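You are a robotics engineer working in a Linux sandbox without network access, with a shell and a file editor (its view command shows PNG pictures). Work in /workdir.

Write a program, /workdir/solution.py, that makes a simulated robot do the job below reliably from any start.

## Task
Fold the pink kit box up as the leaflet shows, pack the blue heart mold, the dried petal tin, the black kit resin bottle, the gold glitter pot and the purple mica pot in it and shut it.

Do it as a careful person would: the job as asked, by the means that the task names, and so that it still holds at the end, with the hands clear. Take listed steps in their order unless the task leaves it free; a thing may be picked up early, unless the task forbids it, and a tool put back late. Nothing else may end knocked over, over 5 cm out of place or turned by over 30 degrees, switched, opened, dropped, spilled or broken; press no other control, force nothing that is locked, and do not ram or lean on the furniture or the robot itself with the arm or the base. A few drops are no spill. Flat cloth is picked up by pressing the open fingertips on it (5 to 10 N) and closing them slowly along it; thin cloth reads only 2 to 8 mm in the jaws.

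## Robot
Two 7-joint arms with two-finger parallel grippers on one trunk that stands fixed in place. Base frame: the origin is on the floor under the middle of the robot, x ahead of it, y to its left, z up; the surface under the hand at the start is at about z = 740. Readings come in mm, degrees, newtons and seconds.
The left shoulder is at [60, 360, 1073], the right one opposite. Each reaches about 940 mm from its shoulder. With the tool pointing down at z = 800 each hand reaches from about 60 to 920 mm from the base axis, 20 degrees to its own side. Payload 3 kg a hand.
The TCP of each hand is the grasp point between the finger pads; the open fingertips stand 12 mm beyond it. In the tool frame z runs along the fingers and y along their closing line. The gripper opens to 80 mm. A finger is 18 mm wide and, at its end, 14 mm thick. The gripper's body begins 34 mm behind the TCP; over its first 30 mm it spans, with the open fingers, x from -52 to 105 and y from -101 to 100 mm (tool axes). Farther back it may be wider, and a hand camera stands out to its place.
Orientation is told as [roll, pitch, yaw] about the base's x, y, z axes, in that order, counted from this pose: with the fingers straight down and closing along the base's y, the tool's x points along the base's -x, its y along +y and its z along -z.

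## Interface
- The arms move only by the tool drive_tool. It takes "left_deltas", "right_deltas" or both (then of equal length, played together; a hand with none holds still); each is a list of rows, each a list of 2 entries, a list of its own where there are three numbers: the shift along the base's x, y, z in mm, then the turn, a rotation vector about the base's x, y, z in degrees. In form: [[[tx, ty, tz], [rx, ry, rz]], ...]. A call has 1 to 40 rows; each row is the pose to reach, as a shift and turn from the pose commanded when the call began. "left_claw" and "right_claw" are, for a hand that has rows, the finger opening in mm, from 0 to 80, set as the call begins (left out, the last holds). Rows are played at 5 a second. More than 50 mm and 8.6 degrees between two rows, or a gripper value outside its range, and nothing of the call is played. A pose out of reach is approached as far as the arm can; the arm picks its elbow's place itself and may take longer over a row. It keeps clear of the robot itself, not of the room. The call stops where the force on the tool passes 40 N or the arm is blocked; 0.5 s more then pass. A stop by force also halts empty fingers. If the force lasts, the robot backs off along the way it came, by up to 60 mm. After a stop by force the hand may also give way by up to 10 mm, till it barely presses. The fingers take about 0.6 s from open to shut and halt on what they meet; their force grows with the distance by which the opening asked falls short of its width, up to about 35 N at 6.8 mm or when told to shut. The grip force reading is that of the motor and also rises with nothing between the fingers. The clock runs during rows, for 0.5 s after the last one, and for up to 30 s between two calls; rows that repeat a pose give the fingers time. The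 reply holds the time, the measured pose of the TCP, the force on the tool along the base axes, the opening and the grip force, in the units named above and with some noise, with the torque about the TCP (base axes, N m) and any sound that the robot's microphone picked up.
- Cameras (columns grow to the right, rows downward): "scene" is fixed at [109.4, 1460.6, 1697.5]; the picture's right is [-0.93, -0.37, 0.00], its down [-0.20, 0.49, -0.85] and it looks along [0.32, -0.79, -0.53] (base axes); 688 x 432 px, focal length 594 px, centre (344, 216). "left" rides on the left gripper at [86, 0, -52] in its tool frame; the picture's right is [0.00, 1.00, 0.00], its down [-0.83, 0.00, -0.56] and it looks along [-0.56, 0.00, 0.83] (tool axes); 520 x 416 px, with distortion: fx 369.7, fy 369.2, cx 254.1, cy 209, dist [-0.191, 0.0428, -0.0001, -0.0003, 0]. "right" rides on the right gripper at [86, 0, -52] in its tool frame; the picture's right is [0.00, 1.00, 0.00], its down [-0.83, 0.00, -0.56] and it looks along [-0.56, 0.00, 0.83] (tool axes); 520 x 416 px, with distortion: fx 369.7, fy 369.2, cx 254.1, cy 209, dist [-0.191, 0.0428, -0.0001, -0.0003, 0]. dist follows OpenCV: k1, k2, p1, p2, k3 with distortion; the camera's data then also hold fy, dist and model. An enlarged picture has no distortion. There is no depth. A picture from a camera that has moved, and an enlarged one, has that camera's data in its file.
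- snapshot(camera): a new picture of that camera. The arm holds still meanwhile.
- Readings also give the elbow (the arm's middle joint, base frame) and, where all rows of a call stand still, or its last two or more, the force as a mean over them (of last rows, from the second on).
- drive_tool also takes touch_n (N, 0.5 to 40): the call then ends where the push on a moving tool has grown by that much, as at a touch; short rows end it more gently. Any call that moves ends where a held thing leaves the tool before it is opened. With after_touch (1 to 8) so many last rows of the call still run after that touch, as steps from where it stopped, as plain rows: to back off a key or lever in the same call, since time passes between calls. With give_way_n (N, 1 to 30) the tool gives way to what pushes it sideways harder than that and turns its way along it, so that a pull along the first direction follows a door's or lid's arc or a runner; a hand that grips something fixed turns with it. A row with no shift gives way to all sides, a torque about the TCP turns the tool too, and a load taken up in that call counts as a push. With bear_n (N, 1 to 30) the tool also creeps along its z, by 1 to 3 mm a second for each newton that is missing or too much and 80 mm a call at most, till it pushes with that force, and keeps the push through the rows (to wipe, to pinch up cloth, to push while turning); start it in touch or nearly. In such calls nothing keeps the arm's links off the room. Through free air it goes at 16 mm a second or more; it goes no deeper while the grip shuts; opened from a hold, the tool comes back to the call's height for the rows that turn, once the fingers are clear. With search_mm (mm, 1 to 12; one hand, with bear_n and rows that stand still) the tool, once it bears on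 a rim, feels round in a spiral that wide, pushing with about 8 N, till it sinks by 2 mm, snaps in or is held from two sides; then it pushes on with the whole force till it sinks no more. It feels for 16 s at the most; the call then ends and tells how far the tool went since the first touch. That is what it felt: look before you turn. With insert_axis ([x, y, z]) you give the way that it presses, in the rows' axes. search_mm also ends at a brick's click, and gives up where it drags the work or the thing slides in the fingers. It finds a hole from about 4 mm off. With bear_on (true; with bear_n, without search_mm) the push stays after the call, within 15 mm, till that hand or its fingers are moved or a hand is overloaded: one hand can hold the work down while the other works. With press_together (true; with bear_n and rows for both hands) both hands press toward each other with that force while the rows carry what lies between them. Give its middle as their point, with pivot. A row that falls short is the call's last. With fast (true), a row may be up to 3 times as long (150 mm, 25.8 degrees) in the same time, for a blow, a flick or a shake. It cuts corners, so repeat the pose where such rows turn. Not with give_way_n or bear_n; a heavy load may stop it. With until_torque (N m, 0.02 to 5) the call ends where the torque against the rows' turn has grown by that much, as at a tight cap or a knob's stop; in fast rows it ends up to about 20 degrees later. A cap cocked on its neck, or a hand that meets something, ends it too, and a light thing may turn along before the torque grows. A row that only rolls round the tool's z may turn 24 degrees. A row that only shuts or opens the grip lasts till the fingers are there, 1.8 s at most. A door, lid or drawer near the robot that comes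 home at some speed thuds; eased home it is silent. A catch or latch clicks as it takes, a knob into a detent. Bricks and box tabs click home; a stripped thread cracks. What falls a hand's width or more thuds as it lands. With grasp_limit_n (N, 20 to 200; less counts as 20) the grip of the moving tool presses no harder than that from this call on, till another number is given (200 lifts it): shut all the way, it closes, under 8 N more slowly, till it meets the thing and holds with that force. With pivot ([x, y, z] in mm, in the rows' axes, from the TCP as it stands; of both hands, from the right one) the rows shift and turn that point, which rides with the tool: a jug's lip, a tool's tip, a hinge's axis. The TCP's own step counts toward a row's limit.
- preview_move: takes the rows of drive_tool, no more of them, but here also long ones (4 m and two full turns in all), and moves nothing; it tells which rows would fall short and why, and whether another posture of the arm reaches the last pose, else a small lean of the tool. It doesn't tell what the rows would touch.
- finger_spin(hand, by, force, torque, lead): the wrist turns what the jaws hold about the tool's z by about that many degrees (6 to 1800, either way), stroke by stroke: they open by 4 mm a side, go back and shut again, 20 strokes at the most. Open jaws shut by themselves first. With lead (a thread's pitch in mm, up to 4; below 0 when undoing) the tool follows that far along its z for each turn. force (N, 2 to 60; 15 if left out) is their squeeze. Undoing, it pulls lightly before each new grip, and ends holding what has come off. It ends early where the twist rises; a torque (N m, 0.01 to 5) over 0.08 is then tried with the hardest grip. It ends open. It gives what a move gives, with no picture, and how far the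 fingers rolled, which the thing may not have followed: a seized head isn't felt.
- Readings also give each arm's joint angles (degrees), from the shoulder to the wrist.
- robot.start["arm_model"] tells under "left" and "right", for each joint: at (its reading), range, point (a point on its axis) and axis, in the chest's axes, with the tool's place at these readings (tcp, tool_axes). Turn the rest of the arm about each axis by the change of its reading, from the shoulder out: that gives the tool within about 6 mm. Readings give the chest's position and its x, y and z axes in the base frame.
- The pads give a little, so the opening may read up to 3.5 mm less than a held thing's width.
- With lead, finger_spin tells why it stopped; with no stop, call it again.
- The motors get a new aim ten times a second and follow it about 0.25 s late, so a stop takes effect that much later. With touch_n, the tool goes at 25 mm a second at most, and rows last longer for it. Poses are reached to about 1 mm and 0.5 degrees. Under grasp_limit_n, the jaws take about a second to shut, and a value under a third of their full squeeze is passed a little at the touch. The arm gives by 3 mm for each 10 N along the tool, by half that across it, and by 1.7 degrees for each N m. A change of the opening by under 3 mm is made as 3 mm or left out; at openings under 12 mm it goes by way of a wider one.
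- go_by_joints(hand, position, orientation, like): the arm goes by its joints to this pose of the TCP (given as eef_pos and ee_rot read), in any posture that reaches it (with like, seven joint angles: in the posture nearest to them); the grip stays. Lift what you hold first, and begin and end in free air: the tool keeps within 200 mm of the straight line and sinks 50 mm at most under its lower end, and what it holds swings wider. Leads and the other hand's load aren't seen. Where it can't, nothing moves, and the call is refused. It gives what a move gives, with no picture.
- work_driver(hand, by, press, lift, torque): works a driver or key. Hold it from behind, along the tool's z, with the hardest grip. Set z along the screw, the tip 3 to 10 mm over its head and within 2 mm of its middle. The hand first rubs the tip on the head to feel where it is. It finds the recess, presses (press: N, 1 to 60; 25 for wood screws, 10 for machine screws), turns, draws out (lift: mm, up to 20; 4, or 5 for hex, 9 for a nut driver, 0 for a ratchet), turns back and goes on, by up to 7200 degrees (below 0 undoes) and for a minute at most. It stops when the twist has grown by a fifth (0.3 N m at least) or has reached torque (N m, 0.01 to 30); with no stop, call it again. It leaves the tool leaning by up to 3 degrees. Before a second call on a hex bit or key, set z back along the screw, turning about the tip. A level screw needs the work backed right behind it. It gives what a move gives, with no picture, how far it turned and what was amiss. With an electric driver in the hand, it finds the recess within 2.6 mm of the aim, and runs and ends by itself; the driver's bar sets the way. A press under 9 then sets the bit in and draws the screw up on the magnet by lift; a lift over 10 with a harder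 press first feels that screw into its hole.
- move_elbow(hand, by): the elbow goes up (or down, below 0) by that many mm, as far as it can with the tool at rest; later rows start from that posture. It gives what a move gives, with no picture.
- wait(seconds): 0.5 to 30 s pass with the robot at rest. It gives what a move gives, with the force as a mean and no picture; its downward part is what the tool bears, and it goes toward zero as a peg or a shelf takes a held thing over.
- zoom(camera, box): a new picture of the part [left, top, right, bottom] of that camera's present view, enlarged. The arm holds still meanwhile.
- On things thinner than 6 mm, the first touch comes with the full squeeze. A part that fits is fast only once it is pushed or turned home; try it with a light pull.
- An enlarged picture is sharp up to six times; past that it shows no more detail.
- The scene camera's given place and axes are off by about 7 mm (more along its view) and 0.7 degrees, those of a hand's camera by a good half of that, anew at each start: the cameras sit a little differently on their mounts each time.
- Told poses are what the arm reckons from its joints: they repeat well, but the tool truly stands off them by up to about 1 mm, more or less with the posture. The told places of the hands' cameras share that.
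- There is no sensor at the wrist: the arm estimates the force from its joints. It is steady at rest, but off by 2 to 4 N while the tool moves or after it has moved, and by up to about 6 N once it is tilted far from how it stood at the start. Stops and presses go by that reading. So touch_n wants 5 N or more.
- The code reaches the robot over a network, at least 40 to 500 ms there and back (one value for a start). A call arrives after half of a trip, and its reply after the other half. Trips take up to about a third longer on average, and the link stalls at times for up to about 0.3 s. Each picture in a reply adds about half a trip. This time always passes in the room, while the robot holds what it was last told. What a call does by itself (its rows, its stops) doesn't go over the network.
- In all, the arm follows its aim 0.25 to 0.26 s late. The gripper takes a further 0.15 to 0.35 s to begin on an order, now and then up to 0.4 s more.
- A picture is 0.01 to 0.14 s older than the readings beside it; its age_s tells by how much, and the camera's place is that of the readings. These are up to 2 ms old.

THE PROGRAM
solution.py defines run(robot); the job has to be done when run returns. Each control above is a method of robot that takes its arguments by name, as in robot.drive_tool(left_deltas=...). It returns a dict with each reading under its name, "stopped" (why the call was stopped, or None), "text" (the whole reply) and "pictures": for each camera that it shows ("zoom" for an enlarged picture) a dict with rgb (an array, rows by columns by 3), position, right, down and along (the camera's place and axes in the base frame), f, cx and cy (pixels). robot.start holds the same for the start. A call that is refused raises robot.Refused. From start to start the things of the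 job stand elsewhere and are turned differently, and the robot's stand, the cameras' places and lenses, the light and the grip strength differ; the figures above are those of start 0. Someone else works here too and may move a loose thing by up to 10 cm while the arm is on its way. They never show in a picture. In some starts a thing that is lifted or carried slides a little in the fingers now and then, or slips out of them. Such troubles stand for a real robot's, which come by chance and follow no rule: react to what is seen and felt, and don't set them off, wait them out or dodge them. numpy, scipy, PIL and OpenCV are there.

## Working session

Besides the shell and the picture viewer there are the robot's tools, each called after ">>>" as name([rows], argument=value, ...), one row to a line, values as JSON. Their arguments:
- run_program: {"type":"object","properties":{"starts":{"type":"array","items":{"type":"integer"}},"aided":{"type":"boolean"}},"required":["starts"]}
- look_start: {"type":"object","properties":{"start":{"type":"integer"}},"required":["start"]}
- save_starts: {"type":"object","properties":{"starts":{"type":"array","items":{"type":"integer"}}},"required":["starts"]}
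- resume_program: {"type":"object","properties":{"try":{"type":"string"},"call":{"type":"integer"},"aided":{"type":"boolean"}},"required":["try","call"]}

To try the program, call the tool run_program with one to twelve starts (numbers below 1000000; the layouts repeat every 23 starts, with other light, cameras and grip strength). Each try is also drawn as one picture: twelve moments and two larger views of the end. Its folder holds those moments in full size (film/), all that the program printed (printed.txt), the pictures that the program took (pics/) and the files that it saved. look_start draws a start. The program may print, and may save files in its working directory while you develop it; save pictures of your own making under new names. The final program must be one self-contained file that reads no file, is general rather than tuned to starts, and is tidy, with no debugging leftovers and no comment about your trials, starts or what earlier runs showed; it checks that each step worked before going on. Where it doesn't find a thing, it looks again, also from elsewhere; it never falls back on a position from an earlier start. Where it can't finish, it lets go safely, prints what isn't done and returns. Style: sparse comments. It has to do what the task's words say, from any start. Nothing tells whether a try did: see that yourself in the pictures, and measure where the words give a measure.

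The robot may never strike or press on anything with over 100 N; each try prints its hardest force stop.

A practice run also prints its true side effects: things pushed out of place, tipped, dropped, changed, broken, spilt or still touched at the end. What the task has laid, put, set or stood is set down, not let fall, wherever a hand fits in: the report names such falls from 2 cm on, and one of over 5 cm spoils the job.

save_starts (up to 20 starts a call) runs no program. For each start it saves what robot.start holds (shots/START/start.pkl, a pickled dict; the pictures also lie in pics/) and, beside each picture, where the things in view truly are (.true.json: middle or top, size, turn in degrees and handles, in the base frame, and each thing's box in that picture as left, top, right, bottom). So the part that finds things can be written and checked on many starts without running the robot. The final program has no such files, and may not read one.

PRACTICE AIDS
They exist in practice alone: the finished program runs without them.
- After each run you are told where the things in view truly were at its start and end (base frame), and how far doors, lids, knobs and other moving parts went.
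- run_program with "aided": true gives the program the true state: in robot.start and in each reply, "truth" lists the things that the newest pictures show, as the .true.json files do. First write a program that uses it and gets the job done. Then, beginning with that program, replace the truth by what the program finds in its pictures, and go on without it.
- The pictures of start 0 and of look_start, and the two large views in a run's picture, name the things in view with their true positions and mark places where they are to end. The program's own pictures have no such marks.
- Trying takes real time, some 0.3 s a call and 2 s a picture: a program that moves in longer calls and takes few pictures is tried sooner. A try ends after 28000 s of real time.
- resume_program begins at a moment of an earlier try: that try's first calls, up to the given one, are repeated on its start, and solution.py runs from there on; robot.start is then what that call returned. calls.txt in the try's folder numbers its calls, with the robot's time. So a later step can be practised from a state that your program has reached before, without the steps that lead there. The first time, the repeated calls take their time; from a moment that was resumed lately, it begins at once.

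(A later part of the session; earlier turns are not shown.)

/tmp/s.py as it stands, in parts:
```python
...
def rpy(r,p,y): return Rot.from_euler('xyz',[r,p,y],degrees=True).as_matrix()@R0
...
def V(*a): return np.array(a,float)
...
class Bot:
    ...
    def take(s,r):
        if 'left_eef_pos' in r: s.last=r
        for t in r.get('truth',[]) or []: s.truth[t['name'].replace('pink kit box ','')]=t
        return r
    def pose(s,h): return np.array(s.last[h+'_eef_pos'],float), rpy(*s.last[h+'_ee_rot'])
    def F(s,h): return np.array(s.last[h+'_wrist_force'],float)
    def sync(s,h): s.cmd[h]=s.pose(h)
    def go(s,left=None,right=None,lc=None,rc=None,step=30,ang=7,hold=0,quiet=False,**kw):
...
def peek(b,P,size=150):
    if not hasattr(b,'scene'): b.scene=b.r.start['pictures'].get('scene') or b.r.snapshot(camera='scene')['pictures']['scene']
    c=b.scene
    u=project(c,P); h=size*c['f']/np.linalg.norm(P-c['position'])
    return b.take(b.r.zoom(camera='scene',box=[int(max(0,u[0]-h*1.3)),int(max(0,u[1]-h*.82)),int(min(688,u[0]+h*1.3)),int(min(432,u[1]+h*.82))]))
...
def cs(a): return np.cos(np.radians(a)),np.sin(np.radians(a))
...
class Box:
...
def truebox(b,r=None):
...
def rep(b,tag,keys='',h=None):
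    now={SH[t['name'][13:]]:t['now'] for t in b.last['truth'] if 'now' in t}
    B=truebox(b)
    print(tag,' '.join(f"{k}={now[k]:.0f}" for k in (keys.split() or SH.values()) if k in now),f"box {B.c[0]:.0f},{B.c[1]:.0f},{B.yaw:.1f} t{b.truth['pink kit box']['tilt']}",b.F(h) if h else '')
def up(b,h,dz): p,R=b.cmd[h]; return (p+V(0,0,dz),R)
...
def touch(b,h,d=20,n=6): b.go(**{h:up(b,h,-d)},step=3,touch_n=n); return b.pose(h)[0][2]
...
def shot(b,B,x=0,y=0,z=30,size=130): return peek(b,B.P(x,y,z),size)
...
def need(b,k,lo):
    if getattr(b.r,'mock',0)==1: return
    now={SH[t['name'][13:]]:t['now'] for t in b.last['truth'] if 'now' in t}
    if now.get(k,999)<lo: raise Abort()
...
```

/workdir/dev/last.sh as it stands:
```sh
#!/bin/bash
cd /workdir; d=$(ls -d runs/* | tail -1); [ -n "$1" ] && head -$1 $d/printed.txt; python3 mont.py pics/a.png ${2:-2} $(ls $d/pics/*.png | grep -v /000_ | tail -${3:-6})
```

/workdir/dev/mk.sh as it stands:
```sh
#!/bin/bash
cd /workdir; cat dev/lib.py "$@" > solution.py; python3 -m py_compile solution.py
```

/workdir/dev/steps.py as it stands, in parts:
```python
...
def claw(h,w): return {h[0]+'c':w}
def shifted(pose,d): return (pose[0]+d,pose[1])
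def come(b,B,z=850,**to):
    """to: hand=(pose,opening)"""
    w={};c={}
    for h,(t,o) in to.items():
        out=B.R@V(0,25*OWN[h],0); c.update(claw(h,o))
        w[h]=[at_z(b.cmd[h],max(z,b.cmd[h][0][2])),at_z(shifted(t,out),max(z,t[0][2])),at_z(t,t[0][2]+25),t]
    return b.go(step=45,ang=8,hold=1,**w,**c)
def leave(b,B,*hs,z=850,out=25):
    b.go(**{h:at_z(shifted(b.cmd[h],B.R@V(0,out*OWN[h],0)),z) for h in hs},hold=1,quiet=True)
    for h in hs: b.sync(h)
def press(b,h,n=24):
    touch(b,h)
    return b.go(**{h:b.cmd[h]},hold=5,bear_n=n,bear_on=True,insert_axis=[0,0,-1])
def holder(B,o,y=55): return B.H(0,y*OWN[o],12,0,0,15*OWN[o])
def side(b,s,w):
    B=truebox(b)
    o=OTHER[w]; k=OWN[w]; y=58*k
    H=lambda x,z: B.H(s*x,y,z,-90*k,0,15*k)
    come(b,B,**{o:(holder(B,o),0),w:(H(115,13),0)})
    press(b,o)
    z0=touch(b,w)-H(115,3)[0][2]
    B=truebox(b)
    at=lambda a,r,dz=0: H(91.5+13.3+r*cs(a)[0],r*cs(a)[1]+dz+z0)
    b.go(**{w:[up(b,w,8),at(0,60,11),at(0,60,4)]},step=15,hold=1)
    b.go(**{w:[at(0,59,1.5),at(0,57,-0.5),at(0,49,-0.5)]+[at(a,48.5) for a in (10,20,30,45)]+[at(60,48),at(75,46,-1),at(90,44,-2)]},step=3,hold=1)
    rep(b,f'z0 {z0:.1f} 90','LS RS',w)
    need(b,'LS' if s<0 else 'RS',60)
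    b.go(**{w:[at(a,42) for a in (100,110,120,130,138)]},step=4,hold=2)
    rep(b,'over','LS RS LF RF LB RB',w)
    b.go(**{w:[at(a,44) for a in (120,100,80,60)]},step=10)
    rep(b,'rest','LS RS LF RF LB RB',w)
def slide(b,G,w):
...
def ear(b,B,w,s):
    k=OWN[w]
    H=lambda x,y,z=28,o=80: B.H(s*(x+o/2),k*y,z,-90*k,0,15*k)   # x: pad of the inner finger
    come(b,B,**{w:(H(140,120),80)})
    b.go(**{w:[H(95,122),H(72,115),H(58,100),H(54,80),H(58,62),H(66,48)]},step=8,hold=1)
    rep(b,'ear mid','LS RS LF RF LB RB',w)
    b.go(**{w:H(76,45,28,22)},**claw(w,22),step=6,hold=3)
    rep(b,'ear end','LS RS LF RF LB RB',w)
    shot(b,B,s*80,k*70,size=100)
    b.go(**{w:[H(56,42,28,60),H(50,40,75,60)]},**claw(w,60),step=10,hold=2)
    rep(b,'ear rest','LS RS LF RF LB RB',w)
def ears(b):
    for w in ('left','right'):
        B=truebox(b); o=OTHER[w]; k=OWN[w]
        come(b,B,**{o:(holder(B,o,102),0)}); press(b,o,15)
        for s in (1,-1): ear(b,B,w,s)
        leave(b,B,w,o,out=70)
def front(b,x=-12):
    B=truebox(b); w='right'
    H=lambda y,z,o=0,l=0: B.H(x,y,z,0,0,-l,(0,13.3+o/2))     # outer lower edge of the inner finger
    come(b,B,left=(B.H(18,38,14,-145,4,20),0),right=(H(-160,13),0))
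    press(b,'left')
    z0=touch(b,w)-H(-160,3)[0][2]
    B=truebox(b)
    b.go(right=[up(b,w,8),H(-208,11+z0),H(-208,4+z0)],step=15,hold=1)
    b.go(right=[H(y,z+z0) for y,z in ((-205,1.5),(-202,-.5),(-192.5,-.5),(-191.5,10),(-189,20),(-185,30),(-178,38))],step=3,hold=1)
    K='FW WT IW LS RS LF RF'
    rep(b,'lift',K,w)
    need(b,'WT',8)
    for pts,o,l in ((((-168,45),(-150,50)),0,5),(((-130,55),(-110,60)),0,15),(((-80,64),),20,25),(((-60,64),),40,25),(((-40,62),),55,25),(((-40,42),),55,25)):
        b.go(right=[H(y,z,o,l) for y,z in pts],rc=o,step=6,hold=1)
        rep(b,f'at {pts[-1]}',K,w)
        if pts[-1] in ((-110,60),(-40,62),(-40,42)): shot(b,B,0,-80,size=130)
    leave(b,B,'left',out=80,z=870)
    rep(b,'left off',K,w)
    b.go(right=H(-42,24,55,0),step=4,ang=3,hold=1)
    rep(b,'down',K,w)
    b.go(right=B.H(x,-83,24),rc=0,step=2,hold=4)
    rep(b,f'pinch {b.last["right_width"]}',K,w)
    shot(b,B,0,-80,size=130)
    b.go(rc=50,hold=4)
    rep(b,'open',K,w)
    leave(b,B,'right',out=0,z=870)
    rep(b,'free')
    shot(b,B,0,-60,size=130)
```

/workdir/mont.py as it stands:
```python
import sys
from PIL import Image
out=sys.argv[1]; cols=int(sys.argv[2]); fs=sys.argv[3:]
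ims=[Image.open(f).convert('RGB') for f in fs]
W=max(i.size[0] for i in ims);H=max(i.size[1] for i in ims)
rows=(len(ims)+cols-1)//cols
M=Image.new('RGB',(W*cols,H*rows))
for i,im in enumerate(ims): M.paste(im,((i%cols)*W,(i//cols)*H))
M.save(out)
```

>>> resume_program(try="020_start1", call=76, aided=true)

```text
start 1: the program ran to its end; ended at 223 s after 17 calls; force stops 1, the hardest at 43 N; side effects: kit box is still touched; kit box inner is still touched; picture: runs/021_start1/film.png
truly, at the start (base frame, mm): pink kit box middle [666.0, 219.0, 741.0], turned -22.0 degrees; blue heart mold middle [776.0, -189.0, 757.0], turned -96.0 degrees; pink kit box inside top [667.0, 221.0, 743.0], turned -22.0 degrees; dried petal tin middle [646.0, -187.0, 757.0], turned -88.0 degrees; black kit resin bottle middle [772.0, -104.0, 758.0], turned -87.0 degrees; gold glitter pot middle [682.0, -102.0, 759.0], turned -81.0 degrees; purple mica pot middle [597.0, -107.0, 759.0], turned -99.0 degrees; kit goods board middle [687.0, -145.0, 744.0], turned -91.0 degrees; pink kit box front wall middle [623.0, 114.0, 741.0], turned to -0.0 degrees (shut 90.0, open 0.0); pink kit box left side middle [557.0, 264.0, 741.0], turned to 0.0 degrees (shut 90.0, open 0.0); pink kit box wall top middle [612.0, 87.0, 741.0], turned to -0.0 degrees (shut 90.0, open 0.0); pink kit box left front ear middle [514.0, 160.0, 741.0], turned to -0.0 degrees (shut 90.0, open 0.0); pink kit box right side middle [776.0, 174.0, 741.0], turned to 0.0 degrees (shut 90.0, open 0.0); pink kit box inner wall middle [601.0, 59.0, 741.0], turned to -0.0 degrees (shut 90.0, open 0.0); pink kit box back wall middle [709.0, 324.0, 741.0], turned to -0.0 degrees (shut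 90.0, open 0.0); pink kit box right front ear middle [733.0, 70.0, 741.0], turned to -0.0 degrees (shut 90.0, open 0.0)
truly, at the end (base frame, mm): pink kit box middle [598.0, 237.0, 741.0], turned -5.0 degrees; pink kit box inside top [598.0, 239.0, 743.0], turned -5.0 degrees; dried petal tin middle [646.0, -187.0, 757.0], turned -88.0 degrees; purple mica pot middle [597.0, -107.0, 759.0], turned -99.0 degrees; pink kit box wall top middle [591.0, 158.0, 795.0], turned to 77.4 degrees (shut 90.0, open 0.0); pink kit box front wall middle [590.0, 153.0, 768.0], turned to 94.0 degrees (shut 90.0, open 0.0); pink kit box inner wall middle [593.0, 187.0, 798.0], turned to 2.1 degrees (shut 90.0, open 0.0); pink kit box right back ear middle [672.0, 314.0, 772.0], turned to 90.4 degrees (shut 90.0, open 0.0); pink kit box left front ear middle [516.0, 183.0, 771.0], turned to 138.4 degrees (shut 90.0, open 0.0); pink kit box back wall middle [608.0, 350.0, 741.0], turned to 0.0 degrees (shut 90.0, open 0.0); pink kit box right side middle [693.0, 228.0, 768.0], turned to 80.5 degrees (shut 90.0, open 0.0); pink kit box right front ear middle [669.0, 169.0, 771.0], turned to 138.4 degrees (shut 90.0, open 0.0); pink kit box left back ear middle [539.0, 328.0, 772.0], turned to 86.2 degrees (shut 90.0, open 0.0); pink kit box left side middle [502.0, 246.0, 768.0], turned to 80.5 degrees (shut 90.0, open 0.0); pink kit box lid middle [619.0, 458.0, 741.0], turned to -0.0 degrees (shut 90.0, open 0.0); pink kit box right lid wing middle [726.0, 451.0, 742.0], turned to 0.1 degrees (shut 90.0, open 0.0)
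truly, parts that move: pink kit box front wall turns from 90 (shut) to 0 (open) degrees: -0 at the start, -0.1 to 95.2 on the way, 94 at the end; pink kit box left side turns from 90 (shut) to 0 (open) degrees: 0 at the start, 0 to 81.6 on the way, 80.5 at the end; pink kit box wall top turns from 90 (shut) to 0 (open) degrees: -0 at the start, -0 to 157.5 on the way, 77.4 at the end; pink kit box left front ear turns from 90 (shut) to 0 (open) degrees: -0 at the start, -0 to 142.1 on the way, 138.4 at the end; pink kit box right side turns from 90 (shut) to 0 (open) degrees: 0 at the start, 0 to 81.6 on the way, 80.5 at the end; pink kit box inner wall turns from 90 (shut) to 0 (open) degrees: -0 at the start, -5.6 to 15.3 on the way, 2.1 at the end; pink kit box back wall turns from 90 (shut) to 0 (open) degrees: -0 at the start, -0.3 to 0.1 on the way, 0 at the end; pink kit box right front ear turns from 90 (shut) to 0 (open) degrees: -0 at the start, -0 to 142 on the way, 138.4 at the end
pinched 2.7 FW=4 WT=83 IW=3 LS=68 RS=68 LF=88 RF=89 box 596,236,-5.3 t0 [1.8 2.8 1.7]
   ?? clearance 11 row 20/21 planner -15 reach 603 ['raise_front:271', 'main:296', 'run:167']
   !! right hand out of reach, approached as far as the arm can: row 15 (row 15: the arm would meet the other arm; short by 3.0 mm and 1.0 degrees)
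   !! off ['right'] [array([ -2.5, -26.2,  -1.6])]
raised FW=74 WT=12 IW=-6 LS=68 RS=68 LF=88 RF=89 box 597,236,-5.3 t0 [ 1.1 -4.9 -2.6]
   ?? clearance 27 row 0/4 planner 2 reach 596 ['raise_front:273', 'main:296', 'run:167']
rest FW=36 WT=46 IW=2 LS=68 RS=68 LF=88 RF=89 box 597,236,-5.3 t0 [-0.8 -0.7 -2.3]
   ?? clearance 18 row 1/2 planner -6 reach 595 ['raise_front:274', 'main:296', 'run:167']
   !! right hand out of reach, approached as far as the arm can: row 1 (row 1: the arm would meet the other arm; short by 22.0 mm and 0.0 degrees)
   !! off ['right'] [array([ -0.4,   0.8, -45.4])]
rest FW=36 WT=46 IW=2 LS=68 RS=68 LF=88 RF=89 box 597,236,-5.3 t0 [-0.8 -0.5 -1.9]
at (-100, 62) FW=49 WT=86 IW=3 LS=68 RS=68 LF=88 RF=89 box 597,236,-5.3 t0 [ 1.1 -0.2 -0.4]
at (-80, 64) FW=66 WT=87 IW=3 LS=68 RS=68 LF=103 RF=103 box 597,236,-5.3 t0 [ 0.6 -0.4  0.6]
at (-60, 64) FW=84 WT=82 IW=2 LS=73 RS=74 LF=129 RF=128 box 597,236,-5.3 t0 [-1.  -0.6  3.3]
at (-40, 62) FW=95 WT=78 IW=2 LS=82 RS=82 LF=142 RF=142 box 597,236,-5.2 t0 [ 1.4 -2.6  4.3]
   !! stopped in row 5 (right hand): the force on the tool passed its limit at 43 N (the readings are from after the stop); the commanded pose is now the measured one
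abort l:[621.3 276.7 758.2] [  14.3  -14.1 -151.4] F[-1.3 -0.3  5.8] w0.0 r:[580.  155.8 797.9] [27.5 -0.5 -5.2] F[ 2.2 -0.7  2.8] w55.1
```

```bash
cd /workdir; dev/last.sh "" 3 6
```

```text
(no output)
```

View /workdir/pics/a.png

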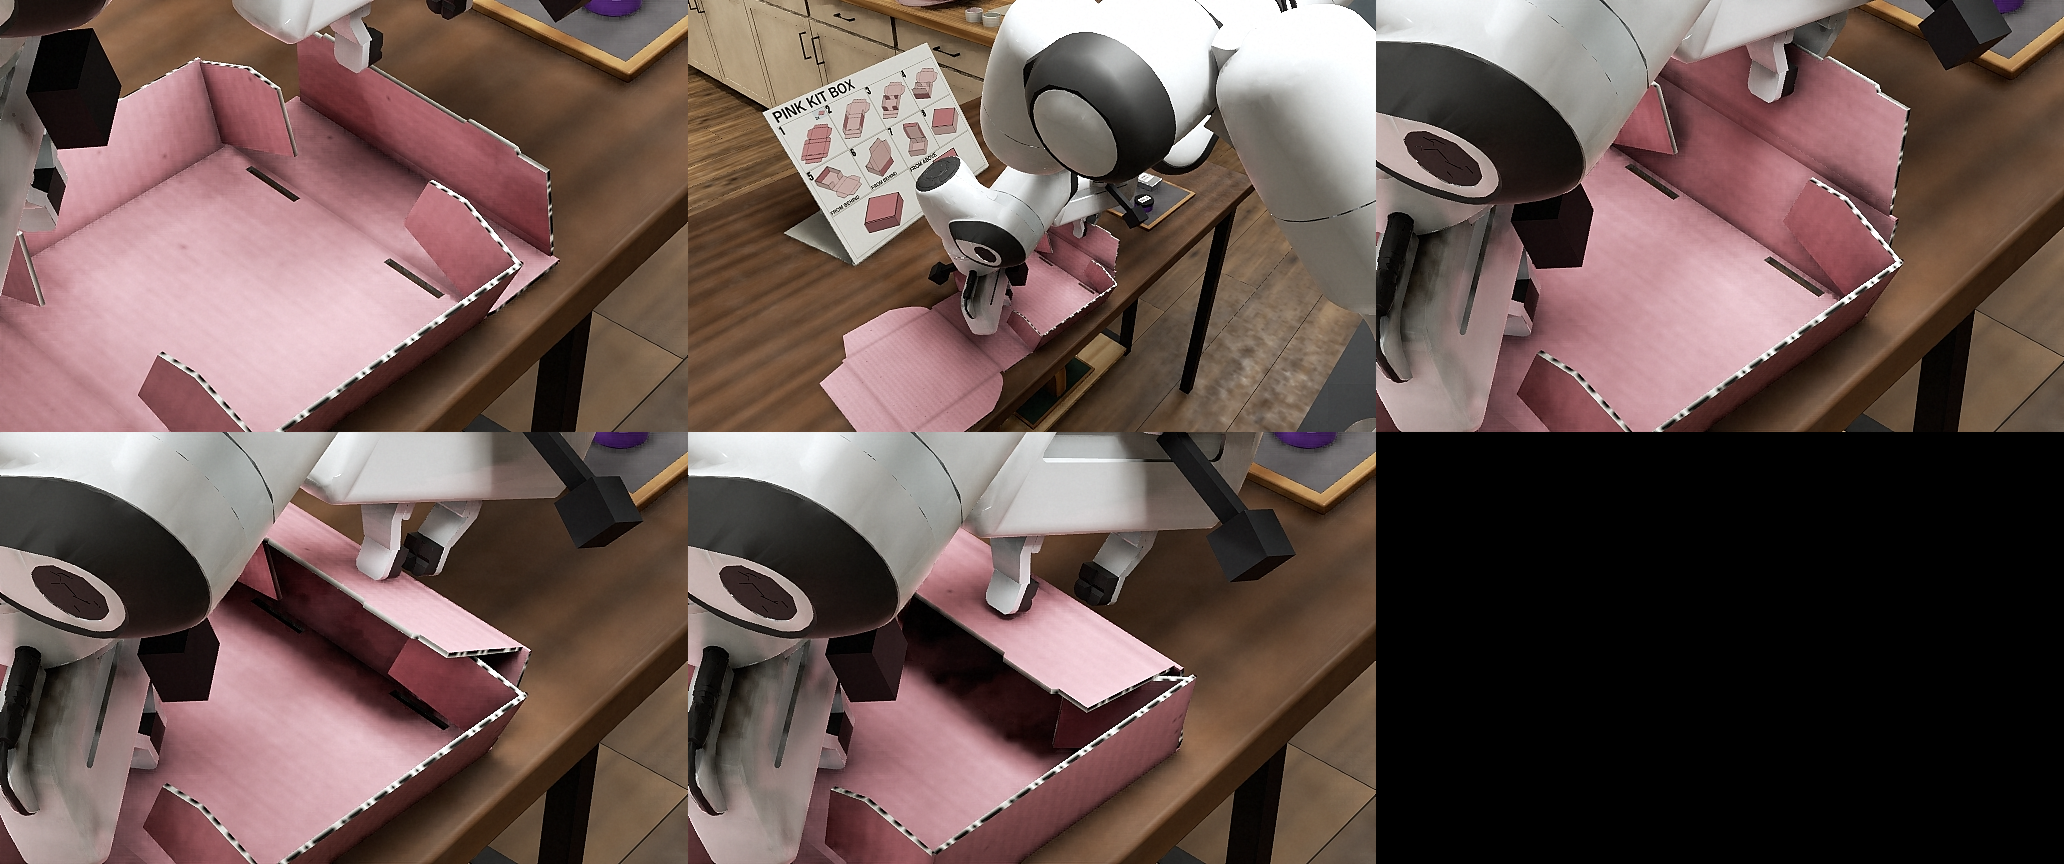

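```bash
cd /workdir; python3 - <<'E'
s=open('dev/steps.py').read()
s=s.replace("[at(a,42) for a in (100,110,120,130,138)]","[at(a,42) for a in (100,110,120,130,140,150,158,164)]")
s=s.replace("[at(a,44) for a in (120,100,80,60)]","[at(a,46) for a in (140,120,100,80,70)]")
s=s.replace("o:(holder(B,o),0),w:(H(115,13),0)","o:(shifted(holder(B,o,60),B.R@V(-12*s,0,0)),0),w:(H(115,13),0)")
a=s.index("    b.go(**{w:[H(95,122)"); c=s.index("def ears(b)")
s=s[:a]+'''    b.go(**{w:[H(95,122),H(72,115),H(58,100),H(54,80),H(56,68)]},step=8,hold=1)
    if w=='left': b.go(**{w:[H(64,52,28,50),H(76,46,28,18)]},**claw(w,18),step=6,hold=3)
    else: b.go(**{w:H(56,64,28,38)},**claw(w,38),step=6,hold=4)
    rep(b,'ear end','LS RS LF RF LB RB',w)
    b.go(**{w:[H(46,52,28,70),H(46,50,75,70)]},**claw(w,70),step=10,hold=2)
    rep(b,'ear rest','LS RS LF RF LB RB',w)
'''+s[c:]
s=s[:s.index('def front')]+'''K='FW WT IW LS RS LF RF'
def front(b,x=-12):
    B=truebox(b); w='right'
    H=lambda y,z,o=0,l=0: B.H(x,y,z,0,0,-l,(0,13.3+o/2))     # outer lower edge of the inner finger
    come(b,B,left=(B.H(18,38,14,-145,4,20),0),right=(H(-160,13),0))
    press(b,'left')
    z0=touch(b,w)-H(-160,3)[0][2]
    B=truebox(b)
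    b.go(right=[up(b,w,8),H(-208,11+z0),H(-208,4+z0)],step=15,hold=1)
    b.go(right=[H(y,z+z0) for y,z in ((-205,1.5),(-202,-.5),(-192.5,-.5),(-191.5,10),(-189,20),(-185,30),(-178,38),(-165,42),(-150,40))],step=3,hold=1)
    rep(b,'lift',K,w)
    need(b,'WT',20)
    G=lambda a,l,o=0: B.H(x,-86.5-53*cs(a)[0]-33*cs(l)[1]-o,1.5+53*cs(a)[1]+33*cs(l)[0],0,0,-l)
    b.go(right=[H(-195,45),H(-195,75,0,15)],step=15); rep(b,'rest',K,w)
    b.go(right=[shifted(G(0,25,15),V(0,0,40)),G(0,25,15)],rc=60,step=10,hold=1)
    b.go(right=G(0,25),rc=0,step=3,hold=3); rep(b,f'pinched {b.last["right_width"]}',K,w)
    b.go(right=[G(a,25-a/15) for a in (15,30,45,60,72)],step=5,hold=1); rep(b,'raised',K,w)
    b.go(right=G(60,25,10),rc=60,hold=3)
    b.go(right=[shifted(G(60,25,25),V(0,0,35)),H(-200,115,0,30)]); rep(b,'rest',K,w)
def roll(b,x=-12):
    B=truebox(b); w='right'
    O=lambda y,z,o,l: B.H(x,y,z,0,0,-l,(0,-o/2))     # pad edge of the outer finger
    b.go(right=[O(-205,70,0,35),O(-165,45,0,35)],rc=0)
    for pts,o in ((((-135,42,35),(-115,50,40),(-100,54,45)),0),(((-88,56,50),),0),(((-88,45,45),),40),(((-88,42,30),),45),(((-88,38,15),),45)):
        b.go(right=[O(y,z,o,l) for y,z,l in pts],rc=o,step=4,ang=3,hold=2)
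        rep(b,f'at {pts[-1]}',K,w)
        if o or pts[-1][0]==-88: shot(b,B,0,-80,size=130)
        if pts[-1][2]==30:
            leave(b,B,'left',out=80,z=870); rep(b,'left off',K,w)
    b.go(right=O(-88,22,45,0),step=3,ang=3,hold=1)
    rep(b,'down',K,w)
    b.go(right=B.H(x,-83,22),rc=0,step=3,hold=4)
    rep(b,f'pinch {b.last["right_width"]}',K,w)
    shot(b,B,0,-80,size=130)
    b.go(rc=50,hold=4)
    rep(b,'open',K,w)
    leave(b,B,'right',out=0,z=870)
    rep(b,'free')
    shot(b,B,0,-60,size=130)
'''
open('dev/steps.py','w').write(s)
E
cat > dev/e1.py <<'E'
def main(b):
    w='left' if truebox(b).yaw<5 else 'right'
    side(b,-1,w)
    slide(b,Box((595,215),-8),w)
    side(b,1,'left')
    B=truebox(b); leave(b,B,'left','right')
    ears(b)
    front(b); roll(b)
E
dev/mk.sh dev/steps.py dev/e1.py; python3 dev/mock.py 0 1 5 19
```

```text
(no output)
```

>>> run_program(starts=[5], aided=true)

```text
start 5: the program ran to its end; ended at 13 s after 6 calls; force stops 1, the hardest at 40 N; side effects: kit box is still touched; picture: runs/022_start5/film.png
truly, at the start (base frame, mm): pink kit box middle [640.0, 183.0, 741.0], turned -6.0 degrees; blue heart mold middle [793.0, -162.0, 757.0], turned -76.0 degrees; pink kit box inside top [640.0, 184.0, 743.0], turned -6.0 degrees; dried petal tin middle [671.0, -206.0, 757.0], turned -68.0 degrees; black kit resin bottle middle [760.0, -84.0, 758.0], turned -67.0 degrees; gold glitter pot middle [675.0, -114.0, 759.0], turned -61.0 degrees; purple mica pot middle [597.0, -148.0, 759.0], turned -79.0 degrees; pink kit box left side middle [522.0, 196.0, 741.0], turned to 0.0 degrees (shut 90.0, open 0.0); pink kit box left front ear middle [510.0, 84.0, 741.0], turned to -0.0 degrees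 (shut 90.0, open 0.0); pink kit box left back ear middle [535.0, 307.0, 741.0], turned to 0.0 degrees (shut 90.0, open 0.0); pink kit box front wall middle [627.0, 70.0, 741.0], turned to -0.0 degrees (shut 90.0, open 0.0); pink kit box wall top middle [624.0, 40.0, 741.0], turned to -0.0 degrees (shut 90.0, open 0.0); pink kit box back wall middle [652.0, 295.0, 741.0], turned to -0.0 degrees (shut 90.0, open 0.0); pink kit box inner wall middle [621.0, 11.0, 741.0], turned to -0.0 degrees (shut 90.0, open 0.0); pink kit box right side middle [757.0, 170.0, 741.0], turned to 0.0 degrees (shut 90.0, open 0.0); pink kit box right front ear middle [745.0, 58.0, 741.0], turned to -0.0 degrees (shut 90.0, open 0.0)
truly, at the end (base frame, mm): pink kit box middle [641.0, 183.0, 741.0], turned -6.0 degrees; blue heart mold middle [793.0, -162.0, 757.0], turned -76.0 degrees; pink kit box inside top [641.0, 185.0, 743.0], turned -6.0 degrees; black kit resin bottle middle [760.0, -84.0, 758.0], turned -67.0 degrees; gold glitter pot middle [675.0, -114.0, 759.0], turned -61.0 degrees; purple mica pot middle [597.0, -148.0, 759.0], turned -79.0 degrees; pink kit box front wall middle [628.0, 71.0, 742.0], turned to 0.0 degrees (shut 90.0, open 0.0); pink kit box left back ear middle [536.0, 308.0, 742.0], turned to 0.0 degrees (shut 90.0, open 0.0); pink kit box left side middle [523.0, 196.0, 742.0], turned to 0.0 degrees (shut 90.0, open 0.0); pink kit box wall top middle [625.0, 41.0, 742.0], turned to -0.0 degrees (shut 90.0, open 0.0); pink kit box inner wall middle [622.0, 12.0, 742.0], turned to -0.0 degrees (shut 90.0, open 0.0); pink kit box right front ear middle [746.0, 59.0, 742.0], turned to 0.0 degrees (shut 90.0, open 0.0); pink kit box right side middle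 [758.0, 170.0, 742.0], turned to 0.0 degrees (shut 90.0, open 0.0); pink kit box left front ear middle [511.0, 84.0, 742.0], turned to 0.0 degrees (shut 90.0, open 0.0); pink kit box back wall middle [653.0, 296.0, 741.0], turned to 0.0 degrees (shut 90.0, open 0.0); pink kit box left lid wing middle [558.0, 418.0, 742.0], turned to 0.0 degrees (shut 90.0, open 0.0)
truly, parts that move: pink kit box left side turns from 90 (shut) to 0 (open) degrees: 0 at the start, 0 to 0 on the way, 0 at the end; pink kit box left front ear turns from 90 (shut) to 0 (open) degrees: -0 at the start, -0 to -0 on the way, 0 at the end; pink kit box left back ear turns from 90 (shut) to 0 (open) degrees: 0 at the start, 0 to 0 on the way, 0 at the end; pink kit box front wall turns from 90 (shut) to 0 (open) degrees: -0 at the start, -0 to -0 on the way, 0 at the end; pink kit box wall top turns from 90 (shut) to 0 (open) degrees: -0 at the start, -0 to -0 on the way, -0 at the end; pink kit box back wall turns from 90 (shut) to 0 (open) degrees: -0 at the start, -0 to -0 on the way, 0 at the end; pink kit box inner wall turns from 90 (shut) to 0 (open) degrees: -0 at the start, -0 to -0 on the way, -0 at the end; pink kit box right side turns from 90 (shut) to 0 (open) degrees: 0 at the start, 0 to 0 on the way, 0 at the end
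   !! stopped in row 4 (left hand): the force on the tool passed its limit at 40 N (the readings are from after the stop); the commanded pose is now the measured one
abort l:[487.9 261.8 754.3] [  0.  -14.9 -96.3] F[ 0.4 -0.3 -0.1] w0.0 r:[646.1 119.6 757.8] [14.8 -0.4 -6.4] F[-0.5 -2.2  4.5] w0.0
```

```bash
cd /workdir; dev/last.sh "" 3 6
```

```text
Traceback (most recent call last):
  File "/workdir/mont.py", line 5, in <module>
    W=max(i.size[0] for i in ims);H=max(i.size[1] for i in ims)
ValueError: max() iterable argument is empty
```

View /workdir/pics/a.png

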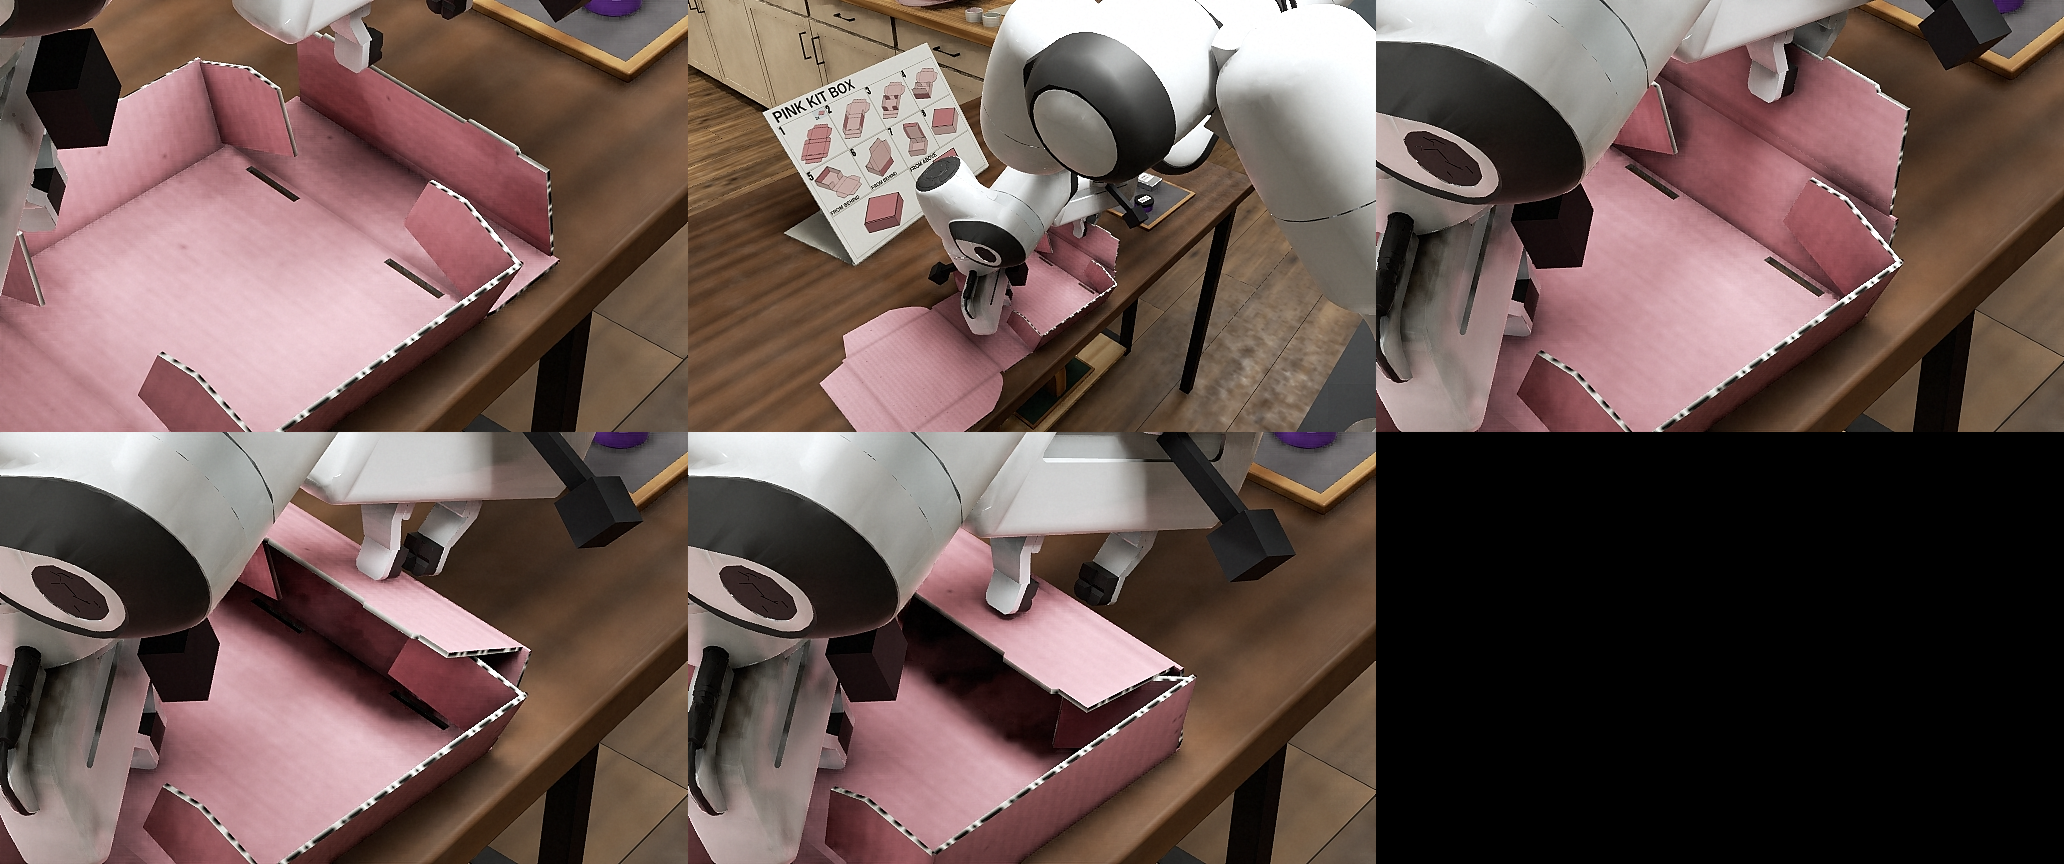

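```bash
cd /workdir; python3 - <<'E'
s=open('dev/steps.py').read()
s=s.replace('''w:(H(115,13),0)})
    press(b,o)
    z0=touch(b,w)-H(115,3)[0][2]
    B=truebox(b)
''','''w:(H(165,14),0)})
    press(b,o)
    B=truebox(b)
    z0=land(b,w,H(163,3))+3
''')
s=s.replace('''    b.go(**{w:[up(b,w,8),at(0,60,11),at(0,60,4)]},step=15,hold=1)
    b.go(**{w:[at(0,59,1.5),at(0,57,-0.5),at(0,49,-0.5)]''','''    b.go(**{w:[at(0,49)]''')
s=s.replace('''right=(H(-160,13),0))
    press(b,'left')
    z0=touch(b,w)-H(-160,3)[0][2]
    B=truebox(b)
    b.go(right=[up(b,w,8),H(-208,11+z0),H(-208,4+z0)],step=15,hold=1)
''','''right=(H(-205,13),0))
    press(b,'left')
    B=truebox(b)
    z0=land(b,w,H(-203,0))
''').replace("((-205,1.5),(-202,-.5),(-192.5,-.5),","((-192.5,0),")
s=s.replace("def holder(","""def land(b,h,pose):
    b.go(**{h:shifted(pose,V(0,0,4))},step=4,hold=1)
    b.go(**{h:shifted(pose,V(0,0,-5))},step=1,touch_n=5)
    return b.pose(h)[0][2]-pose[0][2]
def holder(""")
open('dev/steps.py','w').write(s)
E
dev/mk.sh dev/steps.py dev/e1.py; sed -i 's/; python3 mont.py/; rm -f pics\/a.png; python3 mont.py/' dev/last.sh
```

```text
(no output)
```

>>> run_program(starts=[5], aided=true)

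```text
start 5: the program ran to its end; ended at 11 s after 5 calls; force stops 1, the hardest at 40 N; side effects: kit box is still touched; picture: runs/023_start5/film.png
truly, at the start (base frame, mm): pink kit box middle [640.0, 183.0, 741.0], turned -6.0 degrees; blue heart mold middle [793.0, -162.0, 757.0], turned -76.0 degrees; pink kit box inside top [640.0, 184.0, 743.0], turned -6.0 degrees; dried petal tin middle [671.0, -206.0, 757.0], turned -68.0 degrees; black kit resin bottle middle [760.0, -84.0, 758.0], turned -67.0 degrees; gold glitter pot middle [675.0, -114.0, 759.0], turned -61.0 degrees; purple mica pot middle [597.0, -148.0, 759.0], turned -79.0 degrees; pink kit box left side middle [522.0, 196.0, 741.0], turned to 0.0 degrees (shut 90.0, open 0.0); pink kit box left front ear middle [510.0, 84.0, 741.0], turned to -0.0 degrees (shut 90.0, open 0.0); pink kit box left back ear middle [535.0, 307.0, 741.0], turned to 0.0 degrees (shut 90.0, open 0.0); pink kit box front wall middle [627.0, 70.0, 741.0], turned to -0.0 degrees (shut 90.0, open 0.0); pink kit box wall top middle [624.0, 40.0, 741.0], turned to -0.0 degrees (shut 90.0, open 0.0); pink kit box back wall middle [652.0, 295.0, 741.0], turned to -0.0 degrees (shut 90.0, open 0.0); pink kit box inner wall middle [621.0, 11.0, 741.0], turned to -0.0 degrees (shut 90.0, open 0.0); pink kit box right side middle [757.0, 170.0, 741.0], turned to 0.0 degrees (shut 90.0, open 0.0); pink kit box right front ear middle [745.0, 58.0, 741.0], turned to -0.0 degrees (shut 90.0, open 0.0)
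truly, at the end (base frame, mm): pink kit box middle [641.0, 183.0, 741.0], turned -6.0 degrees; blue heart mold middle [793.0, -162.0, 757.0], turned -76.0 degrees; pink kit box inside top [641.0, 185.0, 743.0], turned -6.0 degrees; black kit resin bottle middle [760.0, -84.0, 758.0], turned -67.0 degrees; gold glitter pot middle [675.0, -114.0, 759.0], turned -61.0 degrees; purple mica pot middle [597.0, -148.0, 759.0], turned -79.0 degrees; pink kit box front wall middle [628.0, 71.0, 742.0], turned to 0.0 degrees (shut 90.0, open 0.0); pink kit box left back ear middle [536.0, 308.0, 742.0], turned to 0.0 degrees (shut 90.0, open 0.0); pink kit box left side middle [523.0, 196.0, 742.0], turned to 0.0 degrees (shut 90.0, open 0.0); pink kit box wall top middle [625.0, 41.0, 742.0], turned to -0.0 degrees (shut 90.0, open 0.0); pink kit box inner wall middle [622.0, 12.0, 742.0], turned to -0.0 degrees (shut 90.0, open 0.0); pink kit box right front ear middle [746.0, 58.0, 742.0], turned to 0.0 degrees (shut 90.0, open 0.0); pink kit box right side middle [758.0, 170.0, 742.0], turned to 0.0 degrees (shut 90.0, open 0.0); pink kit box left front ear middle [511.0, 84.0, 742.0], turned to 0.0 degrees (shut 90.0, open 0.0); pink kit box back wall middle [653.0, 296.0, 741.0], turned to -0.0 degrees (shut 90.0, open 0.0); pink kit box left lid wing middle [558.0, 418.0, 742.0], turned to 0.0 degrees (shut 90.0, open 0.0)
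truly, parts that move: pink kit box left side turns from 90 (shut) to 0 (open) degrees: 0 at the start, 0 to 0 on the way, 0 at the end; pink kit box left front ear turns from 90 (shut) to 0 (open) degrees: -0 at the start, -0 to -0 on the way, 0 at the end; pink kit box left back ear turns from 90 (shut) to 0 (open) degrees: 0 at the start, 0 to 0 on the way, 0 at the end; pink kit box front wall turns from 90 (shut) to 0 (open) degrees: -0 at the start, -0 to -0 on the way, 0 at the end; pink kit box wall top turns from 90 (shut) to 0 (open) degrees: -0 at the start, -0 to -0 on the way, -0 at the end; pink kit box back wall turns from 90 (shut) to 0 (open) degrees: -0 at the start, -0 to -0 on the way, -0 at the end; pink kit box inner wall turns from 90 (shut) to 0 (open) degrees: -0 at the start, -0 to -0 on the way, -0 at the end; pink kit box right side turns from 90 (shut) to 0 (open) degrees: 0 at the start, 0 to 0 on the way, 0 at the end
   !! stopped in row 7 (left hand): the force on the tool passed its limit at 40 N (the readings are from after the stop); the commanded pose is now the measured one
abort l:[484.5 261.4 754.2] [  0.  -14.9 -96.3] F[-0.4 -1.7 -0.1] w1.8 r:[646.1 119.4 757.5] [14.7 -0.3 -6.2] F[-1.4 -2.3  5.9] w0.0
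```

```bash
cd /workdir; ls runs/023_start5/film; cat runs/023_start5/calls.txt; python3 - <<'E'
from PIL import Image
im=Image.open('runs/023_start5/film.png'); im.crop((0,600,1280,1000)).save('pics/a.png')
E
```

```text
00_0s.png
01_0s.png
02_0s.png
03_6s.png
04_6s.png
05_6s.png
06_6s.png
07_6s.png
08_6s.png
09_11s.png
10_11s.png
11_11s.png
1 4.8 s drive_tool
2 6.3 s drive_tool
3 8.2 s drive_tool
4 9.4 s drive_tool
5 11.3 s drive_tool
```

View /workdir/pics/a.png

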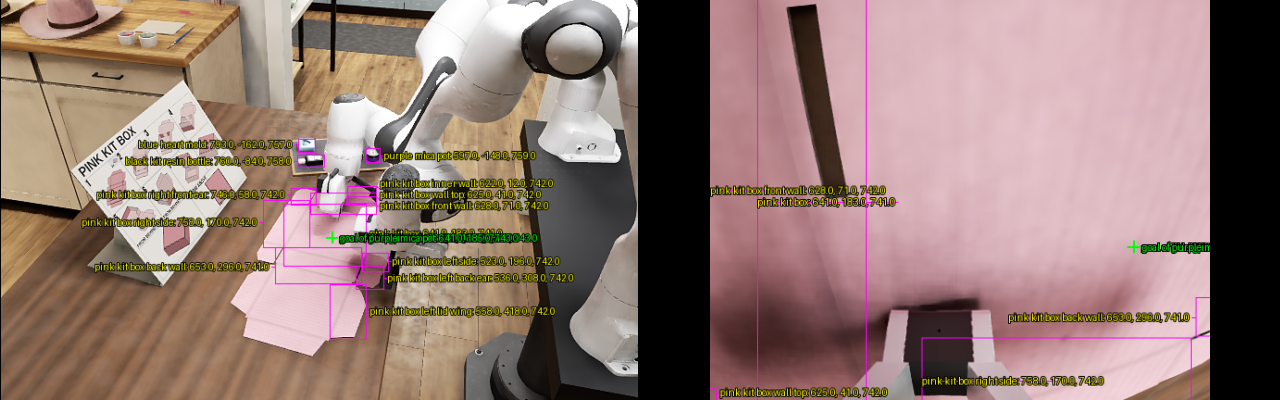

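```bash
cd /workdir; cat > dev/p2.py <<'E'
def main(b):
    b.go(left=(V(520,560,850),rpy(0,0,-90)),lc=0)
    for x,y,l in ((540,560,0),(540,560,15),(500,560,15),(485,560,15),(475,560,15),(465,560,15)):
        for st in (1,2):
            B=Box((x,y),-6); P=B.H(0,0,0,-90,0,l)
            b.go(left=shifted(P,V(0,0,20))); b.go(left=shifted(P,V(0,0,7)),step=5,hold=1)
            try: r=b.go(left=shifted(P,V(0,0,-4)),step=st,touch_n=5)
            except Abort: b.sync('left')
            print(x,l,st,round(b.pose('left')[0][2]-P[0][2],2),b.F('left'),b.last['left_width'],str(b.last['stopped'])[-60:-20])
    P=Box((540,560),-6).H(0,0,0,-90,0,15)
    b.go(left=shifted(P,V(0,0,20))); b.go(left=shifted(P,V(0,0,5)),step=5,hold=1)
    for z in np.arange(3.5,-1,-.5):
        try: b.go(left=shifted(P,V(0,0,z)),hold=2)
        except Abort: break
        print(z,round(b.pose('left')[0][2]-P[0][2],2),b.F('left'))
E
dev/mk.sh dev/steps.py dev/p2.py
```

```text
(no output)
```

>>> run_program(starts=[5], aided=true)

```text
start 5: the program ran to its end; ended at 69 s after 48 calls; force stops 0; side effects: none; picture: runs/024_start5/film.png
truly, at the start (base frame, mm): pink kit box middle [640.0, 183.0, 741.0], turned -6.0 degrees; blue heart mold middle [793.0, -162.0, 757.0], turned -76.0 degrees; pink kit box inside top [640.0, 184.0, 743.0], turned -6.0 degrees; dried petal tin middle [671.0, -206.0, 757.0], turned -68.0 degrees; black kit resin bottle middle [760.0, -84.0, 758.0], turned -67.0 degrees; gold glitter pot middle [675.0, -114.0, 759.0], turned -61.0 degrees; purple mica pot middle [597.0, -148.0, 759.0], turned -79.0 degrees; pink kit box left side middle [522.0, 196.0, 741.0], turned to 0.0 degrees (shut 90.0, open 0.0); pink kit box left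 front ear middle [510.0, 84.0, 741.0], turned to -0.0 degrees (shut 90.0, open 0.0); pink kit box left back ear middle [535.0, 307.0, 741.0], turned to 0.0 degrees (shut 90.0, open 0.0); pink kit box front wall middle [627.0, 70.0, 741.0], turned to -0.0 degrees (shut 90.0, open 0.0); pink kit box wall top middle [624.0, 40.0, 741.0], turned to -0.0 degrees (shut 90.0, open 0.0); pink kit box back wall middle [652.0, 295.0, 741.0], turned to -0.0 degrees (shut 90.0, open 0.0); pink kit box inner wall middle [621.0, 11.0, 741.0], turned to -0.0 degrees (shut 90.0, open 0.0); pink kit box right side middle [757.0, 170.0, 741.0], turned to 0.0 degrees (shut 90.0, open 0.0); pink kit box right front ear middle [745.0, 58.0, 741.0], turned to -0.0 degrees (shut 90.0, open 0.0)
truly, at the end (base frame, mm): pink kit box middle [640.0, 183.0, 741.0], turned -6.0 degrees; blue heart mold middle [793.0, -162.0, 757.0], turned -76.0 degrees; pink kit box inside top [640.0, 184.0, 743.0], turned -6.0 degrees; dried petal tin middle [671.0, -206.0, 757.0], turned -68.0 degrees; black kit resin bottle middle [760.0, -84.0, 758.0], turned -67.0 degrees; gold glitter pot middle [675.0, -114.0, 759.0], turned -61.0 degrees; purple mica pot middle [597.0, -148.0, 759.0], turned -79.0 degrees; pink kit box lid flap middle [675.0, 505.0, 741.0], turned to 0.0 degrees (shut 90.0, open 0.0); pink kit box left lid wing middle [557.0, 418.0, 741.0], turned to 0.0 degrees (shut 90.0, open 0.0); pink kit box lid middle [664.0, 403.0, 741.0], turned to 0.0 degrees (shut 90.0, open 0.0); pink kit box left back ear middle [535.0, 307.0, 741.0], turned to 0.0 degrees (shut 90.0, open 0.0); pink kit box right lid wing middle [771.0, 394.0, 741.0], turned to 0.0 degrees (shut 90.0, open 0.0); pink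 kit box back wall middle [652.0, 295.0, 741.0], turned to -0.0 degrees (shut 90.0, open 0.0); kit goods board middle [694.0, -152.0, 744.0], turned -71.0 degrees; pink kit box right back ear middle [769.0, 282.0, 741.0], turned to 0.0 degrees (shut 90.0, open 0.0); pink kit box left side middle [522.0, 196.0, 741.0], turned to 0.0 degrees (shut 90.0, open 0.0)
truly, parts that move: pink kit box left side turns from 90 (shut) to 0 (open) degrees: 0 at the start, 0 to 0 on the way, 0 at the end; pink kit box left front ear turns from 90 (shut) to 0 (open) degrees: -0 at the start, -0 to -0 on the way, -0 at the end; pink kit box left back ear turns from 90 (shut) to 0 (open) degrees: 0 at the start, 0 to 0 on the way, 0 at the end; pink kit box front wall turns from 90 (shut) to 0 (open) degrees: -0 at the start, -0 to -0 on the way, -0 at the end; pink kit box wall top turns from 90 (shut) to 0 (open) degrees: -0 at the start, -0 to -0 on the way, -0 at the end; pink kit box back wall turns from 90 (shut) to 0 (open) degrees: -0 at the start, -0 to -0 on the way, -0 at the end; pink kit box inner wall turns from 90 (shut) to 0 (open) degrees: -0 at the start, -0 to -0 on the way, -0 at the end; pink kit box right side turns from 90 (shut) to 0 (open) degrees: 0 at the start, 0 to 0 on the way, 0 at the end
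540 0 1 0.1 [-0.6 -1.  -0.7] 0.0 ose now lies on the row's line, as far a
540 0 2 0.3 [-1.8 -1.2 -0.4] 0.0 ose now lies on the row's line, as far a
540 15 1 2.51 [ 0.8 -0.4 -1. ] 0.0 ose now lies on the row's line, as far a
540 15 2 2.71 [-0.1 -0.1 -1.1] 0.0 ose now lies on the row's line, as far a
500 15 1 2.61 [-0.1 -1.9 -1.8] 0.0 ose now lies on the row's line, as far a
500 15 2 2.61 [-0.3 -1.5 -0.9] 0.0 ose now lies on the row's line, as far a
485 15 1 2.31 [-1.  -1.2  0.1] 0.0 ose now lies on the row's line, as far a
485 15 2 2.61 [-0.4 -0.8  0. ] 0.0 ose now lies on the row's line, as far a
475 15 1 2.51 [ 0.5 -0.1 -0.8] 0.0 ose now lies on the row's line, as far a
475 15 2 2.51 [ 0.3 -0.2 -1.5] 0.0 ose now lies on the row's line, as far a
465 15 1 2.61 [ 0.7  0.  -1.5] 0.0 ose now lies on the row's line, as far a
465 15 2 2.61 [-0.9 -1.3 -0.5] 0.0 ose now lies on the row's line, as far a
3.5 3.41 [-0.3 -1.4 -1.1]
3.0 3.41 [-0.3 -1.4 -1.2]
2.5 2.51 [-0.7 -1.3  0.1]
2.0 2.51 [-1.5 -1.7  2.6]
1.5 2.51 [-1.5 -1.8  2.4]
1.0 2.41 [-2.1 -2.1  5. ]
0.5 2.41 [-2.2 -2.3  5.1]
0.0 2.41 [-3.  -2.9  7.6]
-0.5 2.41 [-3.2 -2.7  7.5]
```

```bash
cd /workdir; cat > dev/p2.py <<'E'
def main(b):
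    B=truebox(b)
    b.go(left=B.H(-165,58,80,-90,0,15),lc=0)
    for x,y,l in ((-163,58,15),(-163,58,0),(-159,58,15),(-168,58,15),(-174,58,15),(-182,58,15),(-190,58,15),(-163,20,15),(-163,100,15),(-163,58,15)):
        P=B.H(x,y,0,-90,0,l)
        b.go(left=shifted(P,V(0,0,20))); b.go(left=shifted(P,V(0,0,7)),step=5,hold=1)
        try: r=b.go(left=shifted(P,V(0,0,-4)),step=1,touch_n=5)
        except Abort: b.sync('left')
        print(x,y,l,(b.pose('left')[0]-P[0]).round(2),b.F('left'),b.last['left_width'],str(b.last['stopped'])[:70],b.last['left_joint angles'])
    b.take(b.r.snapshot(camera='left'))
    peek(b,B.P(-160,58,0),80)
E
dev/mk.sh dev/steps.py dev/p2.py
```

```text
(no output)
```

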